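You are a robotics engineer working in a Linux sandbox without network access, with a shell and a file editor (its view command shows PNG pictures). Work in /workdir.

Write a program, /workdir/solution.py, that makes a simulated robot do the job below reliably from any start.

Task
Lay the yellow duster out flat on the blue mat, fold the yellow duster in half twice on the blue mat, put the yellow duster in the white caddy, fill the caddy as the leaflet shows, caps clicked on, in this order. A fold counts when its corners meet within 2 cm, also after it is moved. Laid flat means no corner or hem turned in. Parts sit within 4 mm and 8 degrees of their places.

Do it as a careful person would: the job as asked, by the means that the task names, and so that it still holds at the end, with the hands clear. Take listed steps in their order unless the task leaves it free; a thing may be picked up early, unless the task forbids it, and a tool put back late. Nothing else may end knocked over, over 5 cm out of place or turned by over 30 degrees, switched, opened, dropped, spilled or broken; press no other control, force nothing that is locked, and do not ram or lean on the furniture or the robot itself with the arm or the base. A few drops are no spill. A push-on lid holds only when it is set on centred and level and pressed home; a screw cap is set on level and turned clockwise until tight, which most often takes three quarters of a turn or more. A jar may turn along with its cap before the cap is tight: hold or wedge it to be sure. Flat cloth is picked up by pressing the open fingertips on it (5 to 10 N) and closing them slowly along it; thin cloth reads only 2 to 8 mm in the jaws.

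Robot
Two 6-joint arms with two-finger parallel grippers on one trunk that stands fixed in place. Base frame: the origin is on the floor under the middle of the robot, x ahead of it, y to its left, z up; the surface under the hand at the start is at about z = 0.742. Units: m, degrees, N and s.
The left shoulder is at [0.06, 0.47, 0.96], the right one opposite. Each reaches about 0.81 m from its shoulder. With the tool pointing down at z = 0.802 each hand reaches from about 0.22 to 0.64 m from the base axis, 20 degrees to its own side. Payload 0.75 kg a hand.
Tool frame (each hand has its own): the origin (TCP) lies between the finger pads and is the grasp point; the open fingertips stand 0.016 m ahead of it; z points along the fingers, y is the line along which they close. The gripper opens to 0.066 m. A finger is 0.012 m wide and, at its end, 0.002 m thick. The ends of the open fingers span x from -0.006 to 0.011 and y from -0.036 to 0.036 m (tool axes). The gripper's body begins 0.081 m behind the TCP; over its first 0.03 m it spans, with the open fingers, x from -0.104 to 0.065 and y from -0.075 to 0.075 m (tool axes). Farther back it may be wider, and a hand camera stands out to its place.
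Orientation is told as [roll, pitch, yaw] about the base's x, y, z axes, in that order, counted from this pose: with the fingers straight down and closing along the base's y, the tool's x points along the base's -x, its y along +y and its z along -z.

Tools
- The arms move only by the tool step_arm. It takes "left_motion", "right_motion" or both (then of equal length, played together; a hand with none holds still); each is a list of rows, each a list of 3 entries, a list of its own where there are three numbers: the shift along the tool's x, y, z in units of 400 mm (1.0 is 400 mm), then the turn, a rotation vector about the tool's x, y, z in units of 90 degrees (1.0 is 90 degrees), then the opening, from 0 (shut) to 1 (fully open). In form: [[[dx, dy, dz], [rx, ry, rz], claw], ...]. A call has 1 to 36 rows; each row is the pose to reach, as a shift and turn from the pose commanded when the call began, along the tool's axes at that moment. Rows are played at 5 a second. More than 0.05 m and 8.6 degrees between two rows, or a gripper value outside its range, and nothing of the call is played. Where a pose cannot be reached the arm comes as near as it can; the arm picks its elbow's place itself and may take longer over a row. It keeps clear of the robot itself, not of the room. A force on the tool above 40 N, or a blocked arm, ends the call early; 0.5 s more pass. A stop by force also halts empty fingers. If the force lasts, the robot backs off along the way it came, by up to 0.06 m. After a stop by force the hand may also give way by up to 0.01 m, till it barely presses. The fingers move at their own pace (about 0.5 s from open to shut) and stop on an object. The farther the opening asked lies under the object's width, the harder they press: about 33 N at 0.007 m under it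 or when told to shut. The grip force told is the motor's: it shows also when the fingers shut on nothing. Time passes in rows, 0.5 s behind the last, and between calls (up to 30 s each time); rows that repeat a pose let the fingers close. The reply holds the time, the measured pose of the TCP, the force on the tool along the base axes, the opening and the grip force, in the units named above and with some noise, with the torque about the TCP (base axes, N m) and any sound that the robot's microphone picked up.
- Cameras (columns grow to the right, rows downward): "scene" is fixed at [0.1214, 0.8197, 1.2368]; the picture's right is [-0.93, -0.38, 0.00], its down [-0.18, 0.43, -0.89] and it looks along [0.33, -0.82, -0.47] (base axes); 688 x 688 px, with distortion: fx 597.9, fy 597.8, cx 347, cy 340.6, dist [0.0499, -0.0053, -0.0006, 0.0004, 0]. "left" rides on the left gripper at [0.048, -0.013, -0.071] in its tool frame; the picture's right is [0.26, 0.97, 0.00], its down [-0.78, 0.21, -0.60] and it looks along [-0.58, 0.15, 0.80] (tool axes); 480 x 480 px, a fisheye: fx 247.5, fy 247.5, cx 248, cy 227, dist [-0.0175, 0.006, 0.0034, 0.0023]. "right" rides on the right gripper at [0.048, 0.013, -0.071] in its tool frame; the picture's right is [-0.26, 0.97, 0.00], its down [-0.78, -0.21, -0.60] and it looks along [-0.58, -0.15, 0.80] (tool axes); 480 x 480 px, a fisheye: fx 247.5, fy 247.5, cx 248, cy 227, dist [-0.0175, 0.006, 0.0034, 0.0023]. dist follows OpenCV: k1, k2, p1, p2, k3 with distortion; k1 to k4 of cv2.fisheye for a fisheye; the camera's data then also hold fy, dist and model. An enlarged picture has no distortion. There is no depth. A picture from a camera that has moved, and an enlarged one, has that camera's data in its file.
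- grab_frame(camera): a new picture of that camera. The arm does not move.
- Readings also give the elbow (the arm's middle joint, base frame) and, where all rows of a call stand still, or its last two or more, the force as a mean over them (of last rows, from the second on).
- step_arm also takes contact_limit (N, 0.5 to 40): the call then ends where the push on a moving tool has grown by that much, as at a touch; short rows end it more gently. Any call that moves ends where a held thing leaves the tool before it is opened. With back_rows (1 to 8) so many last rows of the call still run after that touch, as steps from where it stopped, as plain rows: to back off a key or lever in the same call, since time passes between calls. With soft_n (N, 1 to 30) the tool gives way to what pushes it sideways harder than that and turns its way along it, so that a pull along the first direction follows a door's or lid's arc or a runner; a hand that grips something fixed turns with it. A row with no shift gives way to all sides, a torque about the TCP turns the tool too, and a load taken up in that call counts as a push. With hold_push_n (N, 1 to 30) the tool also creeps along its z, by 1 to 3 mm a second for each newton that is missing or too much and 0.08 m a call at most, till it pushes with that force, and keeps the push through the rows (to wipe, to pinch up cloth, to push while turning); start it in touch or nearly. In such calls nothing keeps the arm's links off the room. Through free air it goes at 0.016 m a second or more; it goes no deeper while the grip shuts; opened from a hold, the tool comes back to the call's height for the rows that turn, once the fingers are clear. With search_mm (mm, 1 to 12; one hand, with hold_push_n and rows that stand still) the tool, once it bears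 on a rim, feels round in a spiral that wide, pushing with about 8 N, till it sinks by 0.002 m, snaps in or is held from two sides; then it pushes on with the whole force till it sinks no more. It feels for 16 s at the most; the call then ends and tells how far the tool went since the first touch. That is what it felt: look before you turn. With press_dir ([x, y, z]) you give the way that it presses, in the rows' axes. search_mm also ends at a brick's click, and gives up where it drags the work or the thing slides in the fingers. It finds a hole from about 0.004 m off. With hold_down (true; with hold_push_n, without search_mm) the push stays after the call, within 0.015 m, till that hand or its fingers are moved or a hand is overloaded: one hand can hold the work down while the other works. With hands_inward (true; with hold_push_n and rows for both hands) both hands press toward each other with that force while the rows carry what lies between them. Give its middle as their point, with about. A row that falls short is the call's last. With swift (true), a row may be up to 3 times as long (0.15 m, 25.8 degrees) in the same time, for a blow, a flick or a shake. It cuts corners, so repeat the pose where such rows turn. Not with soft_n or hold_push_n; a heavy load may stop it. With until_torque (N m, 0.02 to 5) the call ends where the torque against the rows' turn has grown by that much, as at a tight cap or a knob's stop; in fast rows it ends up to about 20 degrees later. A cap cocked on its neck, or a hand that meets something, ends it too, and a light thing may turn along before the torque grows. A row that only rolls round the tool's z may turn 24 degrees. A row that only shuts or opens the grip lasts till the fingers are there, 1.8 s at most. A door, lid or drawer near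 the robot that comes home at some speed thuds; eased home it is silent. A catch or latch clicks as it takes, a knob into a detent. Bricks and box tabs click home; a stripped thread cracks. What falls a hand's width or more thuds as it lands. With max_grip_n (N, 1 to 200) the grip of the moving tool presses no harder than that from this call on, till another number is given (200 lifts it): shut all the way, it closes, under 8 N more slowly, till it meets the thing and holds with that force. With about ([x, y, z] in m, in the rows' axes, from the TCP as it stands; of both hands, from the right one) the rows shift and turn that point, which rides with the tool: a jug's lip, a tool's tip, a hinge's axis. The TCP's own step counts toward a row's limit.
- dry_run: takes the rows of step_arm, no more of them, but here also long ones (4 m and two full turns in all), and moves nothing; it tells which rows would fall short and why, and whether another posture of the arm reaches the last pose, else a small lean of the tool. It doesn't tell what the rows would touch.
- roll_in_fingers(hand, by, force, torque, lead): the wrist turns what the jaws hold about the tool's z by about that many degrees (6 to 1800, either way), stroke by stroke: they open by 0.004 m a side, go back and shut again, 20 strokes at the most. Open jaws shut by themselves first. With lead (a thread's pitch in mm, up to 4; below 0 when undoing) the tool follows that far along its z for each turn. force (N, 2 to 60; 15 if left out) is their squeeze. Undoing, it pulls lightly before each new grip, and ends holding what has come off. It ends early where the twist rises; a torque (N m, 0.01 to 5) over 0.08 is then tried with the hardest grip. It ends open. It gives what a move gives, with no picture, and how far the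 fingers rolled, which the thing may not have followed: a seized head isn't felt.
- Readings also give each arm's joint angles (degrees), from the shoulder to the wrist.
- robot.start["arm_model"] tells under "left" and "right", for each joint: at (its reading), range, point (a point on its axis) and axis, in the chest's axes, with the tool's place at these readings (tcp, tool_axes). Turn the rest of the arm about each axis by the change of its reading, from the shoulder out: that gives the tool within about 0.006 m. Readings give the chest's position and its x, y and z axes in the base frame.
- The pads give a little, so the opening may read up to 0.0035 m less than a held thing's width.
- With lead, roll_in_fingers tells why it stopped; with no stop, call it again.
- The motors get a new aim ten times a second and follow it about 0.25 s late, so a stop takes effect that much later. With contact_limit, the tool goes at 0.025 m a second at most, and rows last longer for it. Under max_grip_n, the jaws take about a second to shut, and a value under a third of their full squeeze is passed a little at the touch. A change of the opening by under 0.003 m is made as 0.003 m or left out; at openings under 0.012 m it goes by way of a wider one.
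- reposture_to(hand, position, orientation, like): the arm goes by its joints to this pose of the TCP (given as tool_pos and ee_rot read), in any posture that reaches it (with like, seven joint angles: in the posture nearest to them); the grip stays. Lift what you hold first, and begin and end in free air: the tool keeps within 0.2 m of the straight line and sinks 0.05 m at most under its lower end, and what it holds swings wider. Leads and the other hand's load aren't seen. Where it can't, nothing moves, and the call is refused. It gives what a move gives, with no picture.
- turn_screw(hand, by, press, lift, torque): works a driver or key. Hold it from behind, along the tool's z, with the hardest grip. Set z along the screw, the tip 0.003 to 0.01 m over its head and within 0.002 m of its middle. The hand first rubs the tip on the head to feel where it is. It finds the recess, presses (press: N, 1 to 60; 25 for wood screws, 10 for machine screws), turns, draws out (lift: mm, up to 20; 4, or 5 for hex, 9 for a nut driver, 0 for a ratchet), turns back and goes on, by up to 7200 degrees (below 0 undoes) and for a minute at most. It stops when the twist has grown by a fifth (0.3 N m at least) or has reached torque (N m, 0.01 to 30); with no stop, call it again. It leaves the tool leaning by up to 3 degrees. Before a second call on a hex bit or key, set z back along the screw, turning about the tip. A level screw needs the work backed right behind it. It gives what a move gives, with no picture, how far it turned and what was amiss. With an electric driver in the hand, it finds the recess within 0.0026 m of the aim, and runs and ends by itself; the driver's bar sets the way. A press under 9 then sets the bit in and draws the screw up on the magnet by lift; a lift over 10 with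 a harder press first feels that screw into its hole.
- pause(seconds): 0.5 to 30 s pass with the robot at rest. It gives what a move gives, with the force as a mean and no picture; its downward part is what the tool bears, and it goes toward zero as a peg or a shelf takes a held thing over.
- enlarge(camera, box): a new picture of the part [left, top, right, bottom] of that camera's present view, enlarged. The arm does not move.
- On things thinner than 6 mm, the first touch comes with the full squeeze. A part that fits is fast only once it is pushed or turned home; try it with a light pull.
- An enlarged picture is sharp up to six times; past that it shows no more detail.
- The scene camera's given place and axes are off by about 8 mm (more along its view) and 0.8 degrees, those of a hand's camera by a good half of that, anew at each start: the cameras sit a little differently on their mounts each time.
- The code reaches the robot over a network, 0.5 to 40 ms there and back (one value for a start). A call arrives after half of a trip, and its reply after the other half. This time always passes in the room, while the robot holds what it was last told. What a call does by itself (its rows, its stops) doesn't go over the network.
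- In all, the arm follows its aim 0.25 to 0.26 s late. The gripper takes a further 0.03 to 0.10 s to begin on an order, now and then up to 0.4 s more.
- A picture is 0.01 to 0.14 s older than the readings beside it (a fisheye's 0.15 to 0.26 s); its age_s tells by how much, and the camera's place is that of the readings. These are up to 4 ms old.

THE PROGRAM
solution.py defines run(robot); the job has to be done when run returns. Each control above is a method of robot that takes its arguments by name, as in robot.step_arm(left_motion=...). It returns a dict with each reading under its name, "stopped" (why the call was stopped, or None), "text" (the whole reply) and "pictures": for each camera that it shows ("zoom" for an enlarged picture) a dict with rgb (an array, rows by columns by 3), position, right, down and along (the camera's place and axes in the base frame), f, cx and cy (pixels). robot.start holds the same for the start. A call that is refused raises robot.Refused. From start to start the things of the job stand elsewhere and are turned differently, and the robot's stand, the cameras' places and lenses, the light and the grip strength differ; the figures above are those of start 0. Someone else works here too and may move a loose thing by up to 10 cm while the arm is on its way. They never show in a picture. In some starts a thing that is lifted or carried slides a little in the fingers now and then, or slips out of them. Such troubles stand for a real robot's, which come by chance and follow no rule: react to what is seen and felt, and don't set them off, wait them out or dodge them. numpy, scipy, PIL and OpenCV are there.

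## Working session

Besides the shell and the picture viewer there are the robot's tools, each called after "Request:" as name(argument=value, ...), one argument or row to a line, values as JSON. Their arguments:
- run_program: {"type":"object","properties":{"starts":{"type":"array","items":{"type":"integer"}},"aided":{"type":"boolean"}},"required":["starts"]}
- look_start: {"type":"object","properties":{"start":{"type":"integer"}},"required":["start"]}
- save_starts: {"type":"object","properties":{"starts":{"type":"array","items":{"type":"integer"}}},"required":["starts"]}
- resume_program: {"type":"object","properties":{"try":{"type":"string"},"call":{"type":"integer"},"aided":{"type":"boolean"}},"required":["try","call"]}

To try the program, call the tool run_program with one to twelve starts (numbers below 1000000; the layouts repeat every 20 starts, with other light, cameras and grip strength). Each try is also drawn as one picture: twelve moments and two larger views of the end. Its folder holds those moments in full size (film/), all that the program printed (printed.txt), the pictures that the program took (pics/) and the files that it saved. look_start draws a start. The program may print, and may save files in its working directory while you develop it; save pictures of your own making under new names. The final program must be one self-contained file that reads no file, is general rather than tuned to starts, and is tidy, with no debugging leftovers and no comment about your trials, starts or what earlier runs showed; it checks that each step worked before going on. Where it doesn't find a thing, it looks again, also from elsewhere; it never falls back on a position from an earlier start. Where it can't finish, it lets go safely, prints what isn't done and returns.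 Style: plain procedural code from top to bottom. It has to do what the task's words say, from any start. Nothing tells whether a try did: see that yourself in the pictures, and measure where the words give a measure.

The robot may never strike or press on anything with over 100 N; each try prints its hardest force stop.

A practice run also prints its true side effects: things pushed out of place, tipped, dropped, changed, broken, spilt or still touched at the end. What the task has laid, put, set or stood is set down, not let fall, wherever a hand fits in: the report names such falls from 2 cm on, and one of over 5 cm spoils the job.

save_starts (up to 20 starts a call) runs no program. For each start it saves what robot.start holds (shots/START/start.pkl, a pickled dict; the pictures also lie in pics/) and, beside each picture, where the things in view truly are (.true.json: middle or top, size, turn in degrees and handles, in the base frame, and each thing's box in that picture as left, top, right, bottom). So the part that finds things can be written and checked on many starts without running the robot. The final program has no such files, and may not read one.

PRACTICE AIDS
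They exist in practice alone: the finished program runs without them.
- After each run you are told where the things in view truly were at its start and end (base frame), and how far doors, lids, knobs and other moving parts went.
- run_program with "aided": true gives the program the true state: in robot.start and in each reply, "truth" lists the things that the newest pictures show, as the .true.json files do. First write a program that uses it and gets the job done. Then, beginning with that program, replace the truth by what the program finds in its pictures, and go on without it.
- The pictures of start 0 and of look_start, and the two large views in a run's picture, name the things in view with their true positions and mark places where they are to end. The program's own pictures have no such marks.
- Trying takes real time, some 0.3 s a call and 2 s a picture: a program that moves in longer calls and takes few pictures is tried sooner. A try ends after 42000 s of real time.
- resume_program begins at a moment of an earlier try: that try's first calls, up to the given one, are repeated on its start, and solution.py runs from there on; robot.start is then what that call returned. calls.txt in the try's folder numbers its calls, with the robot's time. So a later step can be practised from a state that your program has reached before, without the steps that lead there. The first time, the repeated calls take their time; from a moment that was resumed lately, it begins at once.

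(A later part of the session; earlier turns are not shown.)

```bash
cd /workdir && cat src/d_camera.py src/e_calib.py src/f_clear.py
```

```text
# ---------------------------------------------------------------- cameras


def camera_axes(picture):
    u, _, v = np.linalg.svd(np.array([picture["right"], picture["down"], picture["along"]]).T)
    return u @ v


def place_view(view):
    """Give a view the true place and axes of its camera."""
    name = view["camera"]
    if name == "scene":
        view["p"] = view["position"] + S["scene_fix"][:3]
        view["R"] = rotvec(S["scene_fix"][3:]) @ camera_axes(view)
    else:
        view["tool"] = forward(name, view["q"] + S["offset"][name])[:2]
        p, R = mount_pose(name, S["mount"][name])
        view["p"], view["R"] = view["tool"][0] + view["tool"][1] @ p, view["tool"][1] @ R
    return view


def mount_pose(hand, fix):
    p, R = S["mount_read"][hand]
    return p + fix[:3], rotvec(fix[3:]) @ R


def look(camera, around=None):
    """A new picture with its camera's true pose; with points given, the part that shows them, enlarged."""
    side = size = S["lens"][camera]["rgb"].shape[0]
    if around is not None:
        pixels = np.clip(project(place_view(dict(S["lens"][camera], camera=camera, q=S["joints"].get(camera))), around), 0, size)
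        side = np.clip(np.ptp(pixels, axis=0).max(), size / 6, size)
    if side < 0.75 * size:
        corner = np.clip((pixels.min(0) + pixels.max(0) - side) / 2, 0, size - side)
        picture = S["robot"].enlarge(camera=camera, box=[int(b) for b in np.r_[corner, corner + side]])["pictures"]["zoom"]
    else:
        picture = S["robot"].grab_frame(camera=camera)["pictures"][camera]
    view = dict(picture, camera=camera, hands=[(*pose(hand), width(hand)) for hand in HANDS])
    if camera != "scene":
        p, R = S["mount_read"][camera]
        tool_axes = camera_axes(view) @ R.T
        view["q"] = inverse(camera, view["position"] - tool_axes @ p, tool_axes, S["joints"][camera])
    return place_view(view)


def camera_rays(view, pixels):
    """Unit rays in the camera's own axes."""
    d = (np.asarray(pixels, float).reshape(-1, 2) - [view["cx"], view["cy"]]) / [view["f"], view.get("fy", view["f"])]
    if view.get("model") == "fisheye":
        k, r = view["dist"], np.maximum(norm(d), 1e-9)
        t = r
        for _ in range(8):
            t = r / (1 + t ** 2 * (k[0] + t ** 2 * (k[1] + t ** 2 * (k[2] + t ** 2 * k[3]))))
        return np.c_[d * (np.sin(t) / r)[:, None], np.cos(t)]
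    if "dist" in view and len(d):
        d = cv2.undistortPoints(d[:, None], np.eye(3), np.asarray(view["dist"], float))[:, 0]
    return unit(np.c_[d, np.ones(len(d))])


def camera_pixels(view, X):
    """Pixels of points given in the camera's own axes."""
    if view.get("model") == "fisheye":
        k, r = view["dist"], np.maximum(np.hypot(X[..., 0], X[..., 1]), 1e-9)
        t = np.minimum(np.arctan2(r, X[..., 2]), 1.5)
        s = t * (1 + t ** 2 * (k[0] + t ** 2 * (k[1] + t ** 2 * (k[2] + t ** 2 * k[3])))) / r
        x, y = X[..., 0] * s, X[..., 1] * s
    else:
        depth = np.maximum(X[..., 2], 1e-3)
        x, y = np.clip(X[..., 0] / depth, -2, 2), np.clip(X[..., 1] / depth, -2, 2)
        if "dist" in view:
            k, r2 = view["dist"], x * x + y * y
            s = 1 + r2 * (k[0] + r2 * (k[1] + r2 * k[4]))
            x, y = x * s + 2 * k[2] * x * y + k[3] * (r2 + 2 * x * x), y * s + k[2] * (r2 + 2 * y * y) + 2 * k[3] * x * y
    return np.stack([x * view["f"] + view["cx"], y * view.get("fy", view["f"]) + view["cy"]], -1)


def project(view, points):
    return camera_pixels(view, (np.asarray(points, float) - view["p"]) @ view["R"])


def rays(view, pixels):
    return camera_rays(view, pixels) @ view["R"].T


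def on_plane(view, pixels, z):
    d = rays(view, pixels)
    return view["p"] + d * ((z - view["p"][2]) / np.minimum(d[:, 2], -1e-3))[:, None]


def sample(image, pixels, outside=0):
    """Values of an image at an (n, m, 2) array of pixels."""
    pixels = pixels.astype(np.float32)
    return cv2.remap(image, pixels[..., 0], pixels[..., 1], cv2.INTER_LINEAR, borderValue=(outside,) * 3)


def hsv(view):
    """Hue in degrees, saturation from 0 to 1 and value, with the table white-balanced to grey 160."""
    if "hsv" not in view:
        rgb = cv2.GaussianBlur(view["rgb"].astype(np.float32), (0, 0), 0.8) * np.float32(S["gain"].get(view["camera"], 1))
        view["hsv"] = cv2.split(cv2.cvtColor(rgb, cv2.COLOR_RGB2HSV))
    return view["hsv"]


def finger_mask(view):
    """Where a picture shows fingers."""
    mask = np.zeros(view["rgb"].shape[:2], np.uint8)
    for tool in view["hands"]:
        for finger in np.split(finger_points(*tool), 2):
            if (((finger - view["p"]) @ view["R"])[:, 2] > 0.01).all():
                cv2.fillConvexPoly(mask, cv2.convexHull(np.clip(project(view, finger), -2000, 2000).astype(np.int32)), 1)
    return mask > 0


def disc(radius):
    return cv2.getStructuringElement(cv2.MORPH_ELLIPSE, (2 * radius + 1, 2 * radius + 1))


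def tidy(mask, radius=1):
    return cv2.morphologyEx(mask.astype(np.uint8), cv2.MORPH_OPEN, disc(radius)) > 0


def grow(mask, radius):
    return cv2.dilate(mask.astype(np.uint8), disc(radius)) > 0


def mat_mask(view):
    h, s, v = hsv(view)
    return tidy((h > 196) & (h < 244) & (s > 0.27) & (v > 45))


def balance_white(views):
    """Take each camera's colour cast from the grey table round the mat."""
    greys = {}
    for view in views:
        mat, (h, s, v) = mat_mask(view), hsv(view)
        if mat.sum() > 1000:
            ring = grow(mat, 8) & ~grow(mat, 3) & (s < 0.25) & (v > np.median(v[mat]))
            greys.setdefault(view["camera"], []).append(view["rgb"][ring])
    for camera, pixels in greys.items():
        if len(np.vstack(pixels)) > 200:
            S["gain"][camera] = 160 / np.median(np.vstack(pixels), axis=0)
    for view in views:
        del view["hsv"]


# ---------------------------------------------------------------- calibration on the mat's edges and the fingers

FINGER_EDGES = np.array([[[7.53, 2.14, 16.08], [11.29, 23.25, -14.0]],      # outline of a finger, from its pad (mm)
                         [[7.53, 1.21, 16.08], [-3.01, 1.21, 16.08]],
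                         [[-3.01, 1.21, 16.08], [-17.84, 5.47, -24.0]]]) / 1000

# Offset from the mat's middle (outward to the hand's own side), height, heading off the arm's line, tilt, twist.
CALIBRATION_POSES = [(-0.13, 0.14, 1.05, 0, 5, 0), (-0.05, 0.16, 0.98, -15, 15, -50), (-0.06, 0.13, 0.91, 15, 25, -10),
                     (-0.14, 0.13, 0.92, 0, 0, 45), (-0.12, 0.20, 1.02, -20, 20, 85), (-0.16, 0.15, 1.06, 20, -12, 20),
                     (-0.10, 0.13, 0.95, 10, 35, 30)]


def mat_border(view):
    """Sub-pixel points of the mat's outline: those against the table, and those against something dark."""
    mask = mat_mask(view)
    outlines = [c[:, 0] for c in cv2.findContours(mask.astype(np.uint8), cv2.RETR_EXTERNAL, cv2.CHAIN_APPROX_NONE)[0] if cv2.contourArea(c) > 600]
    if not outlines:
        return np.zeros((0, 2)), np.zeros((0, 2))
    points = np.vstack(outlines)[::2]
    gy, gx = np.gradient(cv2.GaussianBlur(mask.astype(np.float32), (0, 0), 2.5))
    outward = -unit(np.c_[gx[points[:, 1], points[:, 0]], gy[points[:, 1], points[:, 0]]])
    steps = np.arange(-4, 4.6, 0.5)
    profile = sample(view["rgb"].astype(np.float32), points[:, None] + outward[:, None] * steps[:, None])
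    inner, outer = profile[:, :2].mean(1), profile[:, -2:].mean(1)
    found = []
    for channel, keep in ((0, (outer[:, 0] > inner[:, 0] + 35) & (np.ptp(outer, axis=1) < 0.25 * outer.max(1))),
                          (2, outer[:, 2] < 0.6 * inner[:, 2])):
        share = np.clip((profile[keep, :, channel] - inner[keep, channel, None]) / (outer - inner)[keep, channel, None], 0, 1)
        found.append(points[keep] + outward[keep] * (steps[-1] + 0.25 - share.sum(1) * 0.5)[:, None])
    return found


def mat_corners(mat, inset=0.0):
    signs = np.array([[-1, -1], [1, -1], [1, 1], [-1, 1]])
    return np.c_[mat[:2] + (signs * (MAT_HALF - inset)) @ turn_z(mat[2])[:2, :2].T, np.full(4, MAT_Z)]


def off_segments(directions, starts, ends):
    """Signed angle from each ray to the nearest of some segments, all as seen from the origin."""
    a, b = unit(starts), unit(ends)
    n = unit(np.cross(a, b))
    across = directions @ n.T
    beyond = np.maximum(0, np.maximum(-directions @ np.cross(n, a).T, directions @ np.cross(n, b).T))
    gap = np.hypot(across, beyond)
    pick = np.arange(len(gap)), gap.argmin(1)
    return gap[pick] * np.sign(across[pick])


def off_mat(view, mat):
    corners = mat_corners(mat) - view["p"]
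    return off_segments(view["border"] @ view["R"].T, corners, np.roll(corners, -1, 0)) * 250


def finger_edges(opening):
    edges = FINGER_EDGES + [0, opening / 2, 0]
    return np.concatenate([edges, edges * [1, -1, 1]])


def off_fingers(hand, directions):
    p, R = mount_pose(hand, S["mount"][hand])
    edges = finger_edges(JAW) - p
    return off_segments(directions @ R.T, edges[:, 0], edges[:, 1]) * 250


def thin_out(points, most):
    return points[::int(np.ceil(max(len(points), 1) / most))]


def find_mat(views):
    """The mat's middle and turn, roughly, from cameras that are not calibrated yet."""
    blue = np.vstack([on_plane(v, thin_out(np.argwhere(mat_mask(v))[:, ::-1], 3000), MAT_Z) for v in views])
    blue = blue[(blue[:, 0] > 0.15) & (blue[:, 0] < 0.95) & (np.abs(blue[:, 1]) < 0.5)]
    if len(blue) < 300:
        return None
    return np.r_[np.percentile(blue[:, :2], [2, 98], axis=0).mean(0), 0.0]


def fit_calibration(views):
    """Fit joint offsets, camera mounts and the mat's place. Returns the share of the mat's edge points that fit."""
    fingers = {hand: [np.zeros((0, 3))] for hand in HANDS}
    for view in views:
        table_side, dark_side = mat_border(view)
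        view["border"] = camera_rays(view, thin_out(table_side, 90))
        if view["camera"] in HANDS:
            seen = camera_rays(view, dark_side)
            p, R = S["mount_read"][view["camera"]]
            tips = unit(np.array([[0.003, JAW / 2, 0.016], [0.003, -JAW / 2, 0.016]]) - p) @ R
            fingers[view["camera"]].append(seen[(seen @ tips.T).max(1) > np.cos(0.27)])
    fingers = {hand: thin_out(np.vstack(f), 150) for hand, f in fingers.items()}
    arm_spread = [0.02] * 6 + [0.005] * 3 + [0.006] * 3
    spread = np.array(arm_spread * 2 + [0.007] * 3 + [0.01] * 3 + [0.05, 0.05, 1.0])
    guess = np.r_[np.zeros(30), S["mat"]]

    def apply(x):
        x = guess + x * spread
        for i, hand in enumerate(HANDS):
            S["offset"][hand], S["mount"][hand] = x[12 * i:12 * i + 6], x[12 * i + 6:12 * i + 12]
        S["scene_fix"], S["mat"] = x[24:30], x[30:]
        return np.concatenate([off_mat(place_view(v), S["mat"]) for v in views])

    def errors(x, scale, finger_weight):
        e = np.concatenate([apply(x)] + [finger_weight * off_fingers(h, fingers[h]) for h in HANDS])
        return np.r_[np.sign(e) * scale * np.sqrt(np.log1p((e / scale) ** 2)), x * max(1.5, scale)]

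    x = np.zeros(33)
    for scale, finger_weight in ((12, 0), (3, 0.3), (1.5, 0.7), (1, 1)):
        x = least_squares(errors, x, args=(scale, finger_weight), max_nfev=8, ftol=1e-4).x
    return np.mean(np.abs(apply(x)) < 1.5)


def rest_pose(hand):
    p = np.array([0.33, 0.40 * SIDE[hand], 1.05])
    return p, facing(bearing(hand, p)), JAW


def calibrate():
    """Learn how the arms and the cameras differ from what they report, and where the mat lies. Returns the pictures."""
    lifted = {h: [(at_height(pose(h)[0], max(pose(h)[0][2], 1.0)), None, JAW)] for h in HANDS}
    middle = np.array([0.5, 0.0, 0.0])
    for hand in HANDS:
        find_track(hand)
    views = []
    for attempt in range(3):
        for i, (dx, dy, z, swing, tilt, twist) in enumerate(CALIBRATION_POSES):
            goals = {}
            for hand in HANDS:
                p = np.array([middle[0] + dx - 0.02 * attempt, middle[1] + SIDE[hand] * dy, z])
                R = facing(bearing(hand, p) + SIDE[hand] * swing, tilt, SIDE[hand] * twist)
                while not reachable(hand, p, R, 0.02):
                    p = p - 0.01 * at_height(direction(bearing(hand, p)), 0)
                goals[hand] = lifted.pop(hand, []) + [(p, R, JAW)]
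            move(goals, hold=1)
            views += [look(hand) for hand in HANDS]
            if i == 0:
                views.append(look("scene"))
                found = find_mat(views)
                middle = middle if found is None else found
        S["mat"] = find_mat(views)
        if S["mat"] is not None and fit_calibration(views) > 0.75:
            for hand in HANDS:
                p, R, opening = S["aim"][hand]
                S["aim"][hand] = (*forward(hand, inverse(hand, p, R) + S["offset"][hand])[:2], opening)
            balance_white(views)
            return views
    raise GiveUp("the blue mat was not found")




# ---------------------------------------------------------------- keeping clear

# The parts are round. Their shapes as (height, radius), and their colours with the heights between which these show (mm).
SHAPES = {"bottle": [(0, 15.7), (20, 15.7), (60, 15.7), (74, 15.7), (75, 15), (75, 10), (88, 10), (92, 7), (92, 6), (101, 6)],
          "tube": [(0, 12.7), (22, 12.7), (58, 12.7), (71, 12.7), (72, 12), (72, 9.6), (78.5, 9.6), (82, 8.3)],
          "brush": [(0, 8.6), (25, 8.6), (45, 8.6), (45, 7.5), (56, 7.5), (76, 10.7), (86, 7)],
          "blower": [(0, 20.7), (25, 20.7), (25, 15), (38, 20.8), (48, 21.9), (56, 21.3), (70, 17), (78, 11), (83, 4.5), (115, 1.7)],
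          "bottle cap": [(0, 13.3), (29.4, 13.3), (30, 12.7)],
          "tube cap": [(0, 13.3), (14.6, 13.3), (15.2, 12.7)]}
COLOURS = {"bottle": ("teal", (0, 20), (60, 75)), "tube": ("orange", (0, 22), (58, 82)), "brush": ("red", (0, 45)),
           "blower": ("red", (25, 83)), "bottle cap": ("teal", (0, 30)), "tube cap": ("orange", (0, 16))}
PARTS = {name: (max(r for _, r in shape) / 1000, shape[-1][0] / 1000) for name, shape in SHAPES.items()}      # radius and height


def part_balls(name, place):
    radius, height = PARTS[name]
    return np.array([[*(place[0] + z * place[1]), radius + 0.002] for z in np.arange(height - 0.6 * radius, 0, -radius)])


def fixed_balls():
    """Balls along the edge of the robot's own platform, and over the face of the leaflet behind the mat."""
    x, y = S["mat"][0] + MAT_HALF[0], S["mat"][1]
    return np.array([[0.13, across, 0.80, 0.045] for across in np.arange(-0.6, 0.61, 0.04)]
                    + [[x + 0.045 + 0.55 * z, y + across, TABLE_Z + z, 0.025] for across in np.arange(-0.16, 0.161, 0.04) for z in np.arange(0, 0.2, 0.035)])


def obstacles():
    """Balls that fill out what is fixed, the parts and the caddy's walls."""
    balls = [fixed_balls()] + [part_balls(name, place) for name, place in S["parts"].items()]
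    if "caddy" in S:
        rim = caddy_point([[-0.102, 0.102], [0.165, 0.102], [0.165, -0.102], [-0.102, -0.102], [-0.102, 0.102]])
        balls.append([[p[0], p[1], 0.759, 0.012] for a, b in zip(rim, rim[1:]) for p in np.linspace(a, b, 16)])
    return np.vstack(balls)


def caddy_point(local):
    """From the caddy's own plan, whose origin is the middle of the tray, to the base frame."""
    return S["caddy"][:2] + np.asarray(local, float) @ turn_z(S["caddy"][2])[:2, :2].T


def room_gap(goal):
    return gap(hand_balls(*goal), obstacles())


def way_gap(ways):
    """The least gap between the two arms as they follow equally long lists of waypoints from where they are."""
    ways = {hand: [S["aim"][hand]] + ways.get(hand, []) for hand in HANDS}
    legs = max(len(way) for way in ways.values()) - 1
    ways = {hand: way + [way[-1]] * (legs + 1 - len(way)) for hand, way in ways.items()}
    return min(arms_gap(*[blend(ways[hand][i], ways[hand][i + 1], t) for hand in HANDS])
               for i in range(legs) for t in (0.2, 0.4, 0.6, 0.8, 1.0))


def raised(goal, by):
    return goal[0] + by * UP, goal[1], goal[2]


def pulled_in(hand, p, R, margin=0.01):
    """The nearest point to p, toward the shoulder, that the hand reaches with these axes."""
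    for _ in range(60):
        if norm(p - 0.2 * R[:, 2] - S["shoulder"][hand]) < ARM_SPAN - margin:
            break
        p = p - 0.005 * at_height(direction(bearing(hand, p)), 0)
    return p


def glide(hand, start, end):
    """Waypoints from one pose to another along which the joints move evenly, so that the wrist never straightens and flips."""
    a, b = inverse(hand, *start[:2]), inverse(hand, *end[:2])
    points = []
    for t in (0.25, 0.5, 0.75):
        straight = blend(start, end, t)
        p, R = forward(hand, a + t * (b - a))[:2]
        points.append(straight if reachable(hand, *straight[:2]) else (at_height(p, max(p[2], straight[0][2])), R, straight[2]))
    return points + [end]


def travel(goals, hold=0):
    """Take hands to a pose, or a list of them, by way of a height that clears the table's things, and clear of each other."""
    def way(hand, back):
        rest = goals[hand] if isinstance(goals[hand], list) else [goals[hand]]
        points = []
        for p, R, opening in (S["aim"][hand], rest[0]):
            p = at_height(p, max(p[2], 0.895)) - back * at_height(direction(bearing(hand, p)), 0)
            while inverse(hand, p, R)[4] < np.radians(10) and p[2] < 1.1:
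                p = p + 0.01 * UP
            points.append((pulled_in(hand, p, R, 0), R, opening))
        return points[:1] + glide(hand, *points) + rest

    for attempt in range(2):
        for hand in S["adrift"] & set(goals):
            move({hand: way(hand, 0)[0]})
            find_track(hand)
        for back in (0.0, 0.06, 0.12, 0.18):
            ways = {hand: way(hand, back) for hand in goals}
            if way_gap(ways) > 0.012:
                break
        if not move(ways, hold=hold):
            return
```

```bash
cd /workdir && cat src/g_clothsee.py src/h_clothdo.py
```

```text
# ---------------------------------------------------------------- seeing the duster

SIDE_LENGTH = 0.313
CELL = 0.0015
PLAN = np.stack([*np.meshgrid(np.arange(0.15, 0.87, CELL), np.arange(-0.6, 0.68, CELL), indexing="ij")], -1)


def cloth_mask(view):
    h, s, v = hsv(view)
    sure = tidy((h > 40) & (h < 62) & (s > 0.5) & (v > 25), 2)
    return tidy((h > 38) & (h < 90) & (s > 0.25) & grow(sure, 8))


def bare_mask(view):
    """Where the mat, the table or the caddy is seen."""
    h, s, v = hsv(view)
    return ((h > 150) & (h < 250) & (s > 0.15) & (v > 50) & ((h > 196) | (s < 0.4))) | ((s < 0.3) & (v > 100))


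def footprint(views, heights):
    """The cells of the plan over which, at one of the heights, some camera sees the duster and none sees past it."""
    masks = [(cloth_mask(view), bare_mask(view)) for view in views]
    found = np.zeros(PLAN.shape[:2], bool)
    for z in heights:
        points = np.dstack([PLAN, np.full(PLAN.shape[:2], MAT_Z + z)])
        seen, past = np.zeros_like(found), np.zeros_like(found)
        for view, (cloth, bare) in zip(views, masks):
            pixels = project(view, points)
            seen |= sample(cloth.astype(np.float32), pixels) > 0.5
            past |= sample((bare & ~cloth).astype(np.float32), pixels) > 0.5
        found |= seen & ~past
    labels, count = ndimage.label(tidy(found, 2))
    sizes = np.bincount(labels.ravel())[1:]
    return ndimage.binary_fill_holes(labels == 1 + sizes.argmax()) if count and sizes.max() * CELL ** 2 > 0.004 else None


def outline_of(cells, spacing=0.002):
    """Evenly spaced points round a footprint, anticlockwise."""
    contour = max(cv2.findContours(cells.astype(np.uint8), cv2.RETR_EXTERNAL, cv2.CHAIN_APPROX_NONE)[0], key=len)[:, 0]
    points = ndimage.gaussian_filter1d(PLAN[contour[:, 1], contour[:, 0]], 1.0, axis=0, mode="wrap")
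    if cv2.contourArea(points.astype(np.float32), True) < 0:
        points = points[::-1]
    points = np.vstack([points, points[:1]])
    along = np.r_[0, np.cumsum(norm(np.diff(points, axis=0)))]
    marks = np.arange(0, along[-1], spacing)
    return np.c_[np.interp(marks, along, points[:, 0]), np.interp(marks, along, points[:, 1])]


def cross(a, b):
    return a[..., 0] * b[..., 1] - a[..., 1] * b[..., 0]


def inner_angles(outline, span):
    ahead, behind = np.roll(outline, -span, 0) - outline, np.roll(outline, span, 0) - outline
    return np.degrees(np.arctan2(cross(ahead, behind), (ahead * behind).sum(1))) % 360


def outline_tips(outline):
    """The outline's convex vertices: place, inward direction, angle and index."""
    angles = inner_angles(outline, 10)
    found = []
    for i in np.flatnonzero((angles < 150) & (angles == ndimage.minimum_filter1d(angles, 21, mode="wrap"))):
        ahead = np.roll(outline, -i, 0)
        behind = np.roll(ahead[::-1], 1, 0)
        a, b = unit(ahead[13] - ahead[3]), unit(behind[13] - behind[3])
        found.append(dict(at=outline[i], inward=unit(unit(ahead[18] - ahead[0]) + unit(behind[18] - behind[0])), index=i,
                          angle=np.degrees(np.arctan2(cross(a, b), a @ b))))
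    return found


def bulge(outline, a, b):
    """How far the outline strays from the straight line between two of its points, the shorter way round."""
    i, j = sorted(norm(outline - point).argmin() for point in (a, b))
    between = outline[i:j + 1] if j - i < len(outline) / 2 else np.vstack([outline[j:], outline[:i + 1]])
    return np.abs(cross(between - a, unit(b - a))).max()


def survey_pose(hand, centre, height=1.13):
    heading = bearing(hand, centre)
    out = min(0.46, norm(centre[:2] - S["shoulder"][hand][:2]) - 0.13)
    return at_height(S["shoulder"][hand][:2] + out * direction(heading), height), facing(heading, 8), JAW


def box_round(centre, half, top=MAT_Z):
    return np.array([[centre[0] + a * half, centre[1] + b * half, z] for a in (-1, 0, 1) for b in (-1, 0, 1) for z in (MAT_Z, top)])


def quad_of(outline):
    """The four corners of a roughly rectangular outline, anticlockwise, and those of the least rectangle round it."""
    box = cv2.boxPoints(cv2.minAreaRect((outline * 1000).astype(np.float32))).astype(float) / 1000
    box = box if cross(box[1] - box[0], box[2] - box[1]) > 0 else box[::-1]
    outward = unit(box - np.roll(box, 1, 0)) + unit(box - np.roll(box, -1, 0))
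    return np.array([sharpened(outline, i) for i in (outline @ outward.T).argmax(0)]), box


def sharpened(outline, index):
    """Where the two sides of a rounded vertex meet."""
    ahead = np.roll(outline, -index, 0)
    behind = np.roll(ahead[::-1], 1, 0)
    (p, a), (q, b) = [(side[5:12].mean(0), unit(side[14:22].mean(0) - side[5:12].mean(0))) for side in (ahead, behind)]
    shift = p + a * cross(q - p, b) / (cross(a, b) + 1e-9) - outline[index]
    return outline[index] + shift * min(1, 0.008 / norm(shift))


def describe_cloth(views, heights=(0.002, 0.012, 0.024)):
    cells = footprint(views, heights)
    if cells is None:
        return None
    outline = outline_of(cells)
    corners, box = quad_of(outline)
    return dict(views=views, outline=outline, tips=outline_tips(outline), centre=PLAN[cells].mean(0),
                share=cells.sum() * (CELL / SIDE_LENGTH) ** 2, corners=corners, box=box)


def survey(centre, half=0.25):
    """Look down on the duster from two places: with both hands, or with one where it lies to a side."""
    if abs(centre[1]) < 0.21:
        travel({hand: survey_pose(hand, centre) for hand in HANDS}, hold=1)
        return describe_cloth([look(hand, box_round(centre, half)) for hand in HANDS])
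    hand, views = "left" if centre[1] > 0 else "right", []
    for shift in ([0.06, 0.05], [0.0, -0.12]):
        R = facing(bearing(hand, centre), 8)
        p = pulled_in(hand, at_height(centre + np.multiply(shift, [1, SIDE[hand]]), 1.02), R)
        travel({hand: (p, R, JAW), OTHER[hand]: rest_pose(OTHER[hand])}, hold=1)
        views.append(look(hand, box_round(centre, 0.7 * half)))
    return describe_cloth(views)


def find_cloth(near, half=0.25):
    """Look for the duster about a place, and then all over the table."""
    for spot in [near] + list(S["mat"][:2] + np.array([[0, 0], [-0.1, 0.34], [-0.05, -0.34], [0.15, 0.3]])):
        cloth = survey(spot, half)
        if cloth is not None and np.abs(cloth["outline"] - spot).max() > 0.96 * half:
            cloth = survey(cloth["centre"], 0.28)
        if cloth is not None:
            return cloth
        half = 0.3
    raise GiveUp("the duster was not found")


def on_mat(points, margin=0.0):
    return (np.abs((points - S["mat"][:2]) @ turn_z(S["mat"][2])[:2, :2]) < MAT_HALF - margin).all()


def ground_at(xy):
    """The height of what a thing lies or stands on there."""
    if "caddy" in S and np.abs((xy[:2] - S["caddy"][:2]) @ turn_z(S["caddy"][2])[:2, :2]).max() < TRAY_HALF:
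        return FLOOR_Z
    return MAT_Z if on_mat(xy[:2]) else TABLE_Z


# ---------------------------------------------------------------- handling the duster

V = {}  #DBG
CLOTH_GRIP = 18


def tips_at(xy, z, R, opening):
    return tcp_for(at_height(xy, z), R), R, opening


def yaw_of(R):
    """The heading of a tool, apart from its lean."""
    axis = np.cross(R[:, 2], -UP)
    upright = rotvec(unit(axis) * np.arccos(np.clip(-R[2, 2], -1, 1))) @ R
    return angle_of(-upright[:, 0])


def pinch_options(hand, xy, ridge, opening, strict=1.0, wish=None):
    """Poses for a pinch at xy whose ridge runs about along a heading, as (cost, pose), the cheapest first.

    The fingers catch best when they lean."""
    options, room = [], obstacles()
    toward, ground = bearing(hand, xy), ground_at(xy)
    for off in np.r_[-90:270:15, -7.5, 7.5, 172.5, 187.5]:
        heading = toward + wrap(ridge + off - toward)
        least = least_tilt(hand, [at_height(xy, ground + 0.01), at_height(xy, ground + 0.06)], heading, margin=0.006)
        for tilt in [] if least is None else sorted({max(least, tilt) for tilt in (0, 12, 18, 24, 27, 30, 36, 42)}):
            goal = tips_at(xy, ground + 0.0055 * np.sin(np.radians(tilt)) - 0.001, facing(heading, tilt), opening)
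            clear = min(gap(fine_balls(*raised(goal, z)), room) for z in (0, 0.04))
            if clear > 0.002 and reachable(hand, *goal[:2]):
                cost = strict * (wrap(off, 180) / 25) ** 2 + ((tilt - 18) / (40 if tilt > 18 else 14)) ** 2 + 2 * max(0, 1 - clear / 0.025) ** 2
                options.append((cost + (wrap(heading - (toward if wish is None else wish)) / 90) ** 2, goal))
    return sorted(options, key=lambda option: option[0])


def corner_options(hand, at, inward, inset, opening, strict=1.0, wish=None):
    """The fingers straddle the corner and fold it along its bisector, from which it springs flat again."""
    return pinch_options(hand, at + inset * inward, angle_of(inward), opening, strict, wish)


def pair_poses(options):
    """The cheapest pair of a left and a right option that keeps the arms apart, as (cost, poses), or None."""
    balls = {hand: [arm_balls(hand, *goal) for _, goal in options[hand][:60]] for hand in HANDS}
    pairs = sorted((options["left"][i][0] + options["right"][j][0], i, j)
                   for i in range(len(balls["left"])) for j in range(len(balls["right"])))
    for cost, i, j in pairs:
        if gap(balls["left"][i], balls["right"][j]) > 0.016:
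            return cost, {"left": options["left"][i][1], "right": options["right"][j][1]}
    return None


def shifted(hands, shifts):
    return {hand: (S["aim"][hand][0] + at_height(shifts[hand], 0),) for hand in hands}


def press_down(goals, force):
    """From just above, bring the fingertips to bear. Tells whether that went without a stop."""
    settle(list(goals), 0.002, 1)
    return not move({hand: pressed(hand, goal, force) for hand, goal in goals.items()}, step=0.008)


def nip(goals, force, gives):
    """Press the fingertips down, slide them by what the pinch takes up of the cloth, and draw them together."""
    if press_down(goals, force):
        if gives:
            move(shifted(goals, gives), step=0.006)
        for _ in range(3):
            set_jaws({hand: 0.0 for hand in goals}, hold=1, max_grip_n=CLOTH_GRIP)
            if all(width(hand) < 0.0008 or S["reply"][hand + "_grip_force"] > 0.7 * CLOTH_GRIP for hand in goals):
                break
    dbg('nip', *[(h[0], round(np.degrees(np.arccos(-g[1][2, 2]))), round(yaw_of(g[1])), width(h), S['reply'][h + '_grip_force'], (miss(h) * 1000).round().tolist()) for h, g in goals.items()])  #DBG


def approach(goals):
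    """Take hands to just above their poses, and an idle hand out of the way."""
    ways = {hand: [raised(goal, 0.05), raised(goal, 0.02), raised(goal, 0.011)] for hand, goal in goals.items()}
    if all(norm(S["aim"][hand][0] - way[0][0]) < 0.025 and hand not in S["adrift"] for hand, way in ways.items()):
        move(ways)
    else:
        travel({hand: ways.get(hand, rest_pose(hand)) for hand in HANDS})


def pinch(goals, gives=None):
    """Pinch up the duster. Tells whether every hand has cloth; if not, all let go."""
    approach(goals)
    nip(goals, 6, gives)
    missed = {hand: goal for hand, goal in goals.items() if not has_cloth(hand)}
    if missed:
        move({hand: (goal[0] + 0.02 * UP,) for hand, goal in missed.items()}, step=0.02)
        set_jaws({hand: goal[2] for hand, goal in missed.items()})
        move({hand: raised(goal, 0.011) for hand, goal in missed.items()}, step=0.02)
        nip(missed, 10, gives)
    if all(has_cloth(hand) for hand in goals):
        move({hand: (at_height(S["aim"][hand][0], goal[0][2] + 0.025), goal[1]) for hand, goal in goals.items()}, step=0.02)
    if all(has_cloth(hand) for hand in goals):
        return True
    dbg('MISSED')  #DBG
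    let_go(goals)
    return False


def unpinch(goals, slides=None):
    """Press the held cloth down and spread the fingers on it, so that the ridge between them lies flat again."""
    shut = {hand: (*goal[:2], 0.0) for hand, goal in goals.items()}
    move({hand: raised(goal, 0.011) for hand, goal in shut.items()}, step=0.01)
    press_down(shut, V['unp'])
    set_jaws({hand: goal[2] for hand, goal in goals.items()}, rows=4, hold=1)
    if slides:
        move(shifted(goals, slides), step=0.006)
    move({hand: (S["aim"][hand][0] + 0.045 * UP,) for hand in goals}, step=0.02)


def stroke(goals, slides):
    """Slide the uppermost layer of the duster with the fingertips."""
    approach(goals)
    if press_down({hand: raised(goal, 0.002) for hand, goal in goals.items()}, 2.5):
        move(shifted(goals, slides), step=0.005)
    move({hand: (S["aim"][hand][0] + 0.04 * UP,) for hand in goals}, step=0.02)


def has_cloth(hand):
    return 0.0008 < width(hand) < 0.02


def let_go(hands, opening=0.045):
    """Open the fingers and lift them off."""
    set_jaws({h: opening for h in hands})
    move({h: (S["aim"][h][0] - 0.02 * S["aim"][h][1][:, 2] + 0.04 * UP,) for h in hands}, step=0.03)


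def holding(hand, xy, height, yaw, lean=10, swing=0.0):
    """A pose with the shut fingertips at xy, so high over the mat, leaning as nearly so far as the reach allows.

    It leans away from the shoulder, or with swing that much more toward the tool's own heading."""
    toward = bearing(hand, xy) + swing * wrap(yaw - bearing(hand, xy), 180)
    steepest = None
    for tilt in sorted(np.arange(0, 66, 2.5), key=lambda tilt: abs(tilt - lean)):
        goal = tips_at(xy, MAT_Z + height, facing(toward, tilt, np.clip(wrap(yaw - toward), -150, 150)), 0.0)
        body = hand_balls(goal[0], goal[1], 0.045)
        if steepest is None or (body[:, 2] - body[:, 3])[body[:, 3] > 0.02].min() > MAT_Z + 0.006:
            if reachable(hand, goal[0], goal[1], 0.008):
                return goal
            steepest = goal if steepest is None or goal[1][2, 2] > steepest[1][2, 2] else steepest
    if swing > 0:
        return holding(hand, xy, height, yaw, lean, swing - 0.25)
    if norm(xy - S["shoulder"][hand][:2]) < 0.5:
        steepest = tips_at(xy, MAT_Z + height, facing(toward, 0, np.clip(wrap(yaw - toward), -150, 150)), 0.0)
    p = pulled_in(hand, steepest[0], steepest[1], 0)
    if norm(p - steepest[0]) > 0.004: dbg('short', hand, np.round(xy, 3), round(height, 3), norm(p - steepest[0]).round(3))  #DBG
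    return p, steepest[1], 0.0


def carry(ways, step=0.04, **options):
    """Take the fingertips through waypoints (xy, height, yaw), leaning the hands apart as far as needed."""
    for lean, swing in ((10, 0), (20, 0), (30, 0), (30, 1), (35, 1), (40, 1), (40, 0.5), (45, 1)):
        poses = {hand: [holding(hand, *point, lean, swing) for point in way] for hand, way in ways.items()}
        if way_gap(poses) > 0.015:
            break
    if lean > 10: dbg('lean', lean, swing, way_gap(poses).round(3))  #DBG
    return move(poses, step=step, **options)


def grip_of(hand):
    """Where the fingertips are meant to be, and the tool's heading."""
    p, R, _ = S["aim"][hand]
    return (p + R @ TIP)[:2], yaw_of(R)


def line_ways(marks):
    """Waypoints for two hands that hold a line.

    A mark is the line's middle, height, heading (right to left) and length."""
    (left, left_yaw), (right, right_yaw) = grip_of("left"), grip_of("right")
    first = angle_of(left - right)
    return {hand: [(np.asarray(middle) + SIDE[hand] * span / 2 * direction(heading), height, yaw + wrap(heading - first))
                   for middle, height, heading, span in marks] for hand, yaw in zip(HANDS, (left_yaw, right_yaw))}


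def hang_up(middle, height, heading, slack=0.0, **options):
    """Lift the held line, turn it and take it to a place."""
    left, right = grip_of("left")[0], grip_of("right")[0]
    start, first = (left + right) / 2, angle_of(left - right)
    return carry(line_ways([(start + t * (middle - start), h * height, first + t * wrap(heading - first), norm(left - right) - slack)
                            for t, h in ((0, 0.4), (0.15, 0.75), (0.4, 1), (0.7, 1), (1, 1))]), **options)


def held_span():
    return norm(grip_of("left")[0] - grip_of("right")[0])


def work_centre():
    """Where the middle of the flat duster is to lie: on the mat, in reach of both hands, and away from the parts."""
    slack = MAT_HALF - SIDE_LENGTH / 2 - 0.02
    return S["mat"][:2] + np.clip([0.45 - S["mat"][0], -0.015 - 0.4 * max(0.0, S["mat"][:2].sum() - 0.6)], -slack, slack)


def drag_out(hand):
    """Let the duster hang from one hand, then draw it down along the mat's diagonal."""
    side, centre = SIDE[hand], work_centre()
    start = np.array([max(centre[0] - 0.15, S["mat"][0] - 0.18), centre[1] - side * 0.14])
    for reach in np.arange(0.16, 0.0, -0.02):
        end = centre + [0.15, side * reach]
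        if room_gap(holding(hand, end, 0.02, bearing(hand, end))) > 0.04:
            break
    here, yaw = grip_of(hand)
    other = {OTHER[hand]: [rest_pose(OTHER[hand])] * 3}
    move({hand: [holding(hand, here, h, yaw + t * wrap(bearing(hand, here) - yaw), 35 * t) for h, t in ((0.15, 0.2), (0.3, 0.6), (0.5, 1))], **other})
    if has_cloth(hand):
        move({hand: holding(hand, start, 0.44, bearing(hand, start), 35)}, hold=2)
        points = [(start + t * (end - start), h) for t, h in ((0.4, 0.24), (0.85, 0.05), (1, 0.022))]
        carry({hand: [(xy, h, bearing(hand, xy)) for xy, h in points]})
    held = has_cloth(hand)
    let_go([hand])
    return held


def stretch(most):
    """Draw the hands apart till the duster is taut between them. Returns their distance then."""
    def apart(by, **options):
        return move({h: (S["aim"][h][0] + [0, SIDE[h] * by / 2, 0],) for h in HANDS}, **options)

    apart(0.016, step=0.004)
    if most > held_span() and apart(most - held_span(), step=0.005, contact_limit=5):
        dbg('taut', round(held_span(), 3))  #DBG
        for hand in HANDS:
            find_track(hand)
        return held_span() - 0.006
    return held_span()


def lay_down(start, end, height, heading, span, hold=0):
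    """Draw the hanging duster down from start to end, with the held line clear of what stands about."""
    room = obstacles()
    for slack, aside in [(slack, aside) for slack in np.arange(0, max(0.001, span - 0.29), 0.02) for aside in (0, 0.012, -0.012, 0.024, -0.024)]:
        ways = line_ways([(start + t * (end - start + [0, aside]), max(0.022, h * height), heading, span - min(1, 1.3 * t) * slack)
                          for t, h in ((0.05, 0.88), (0.45, 0.46), (0.86, 0.11), (1, 0))])
        if span < 0.3 or min(gap(fine_balls(*holding(hand, *point)[:2], 0.045), room) for hand in HANDS for point in ways[hand][1:]) > 0.012:
            break
    carry(ways, step=0.035, hold=hold)
    dbg('laid', round(slack + abs(aside), 3), *[(width(h), (miss(h) * 1000).round().tolist()) for h in HANDS])  #DBG


def still_held():
    """Tells whether both hands still have the duster. If only one has, that one lays it down."""
    holders = [hand for hand in HANDS if has_cloth(hand)]
    if len(holders) < 2:
        dbg('LOST', holders)  #DBG
        let_go([hand for hand in HANDS if hand not in holders])
    if len(holders) == 1:
        drag_out(holders[0])
    return len(holders) == 2
```

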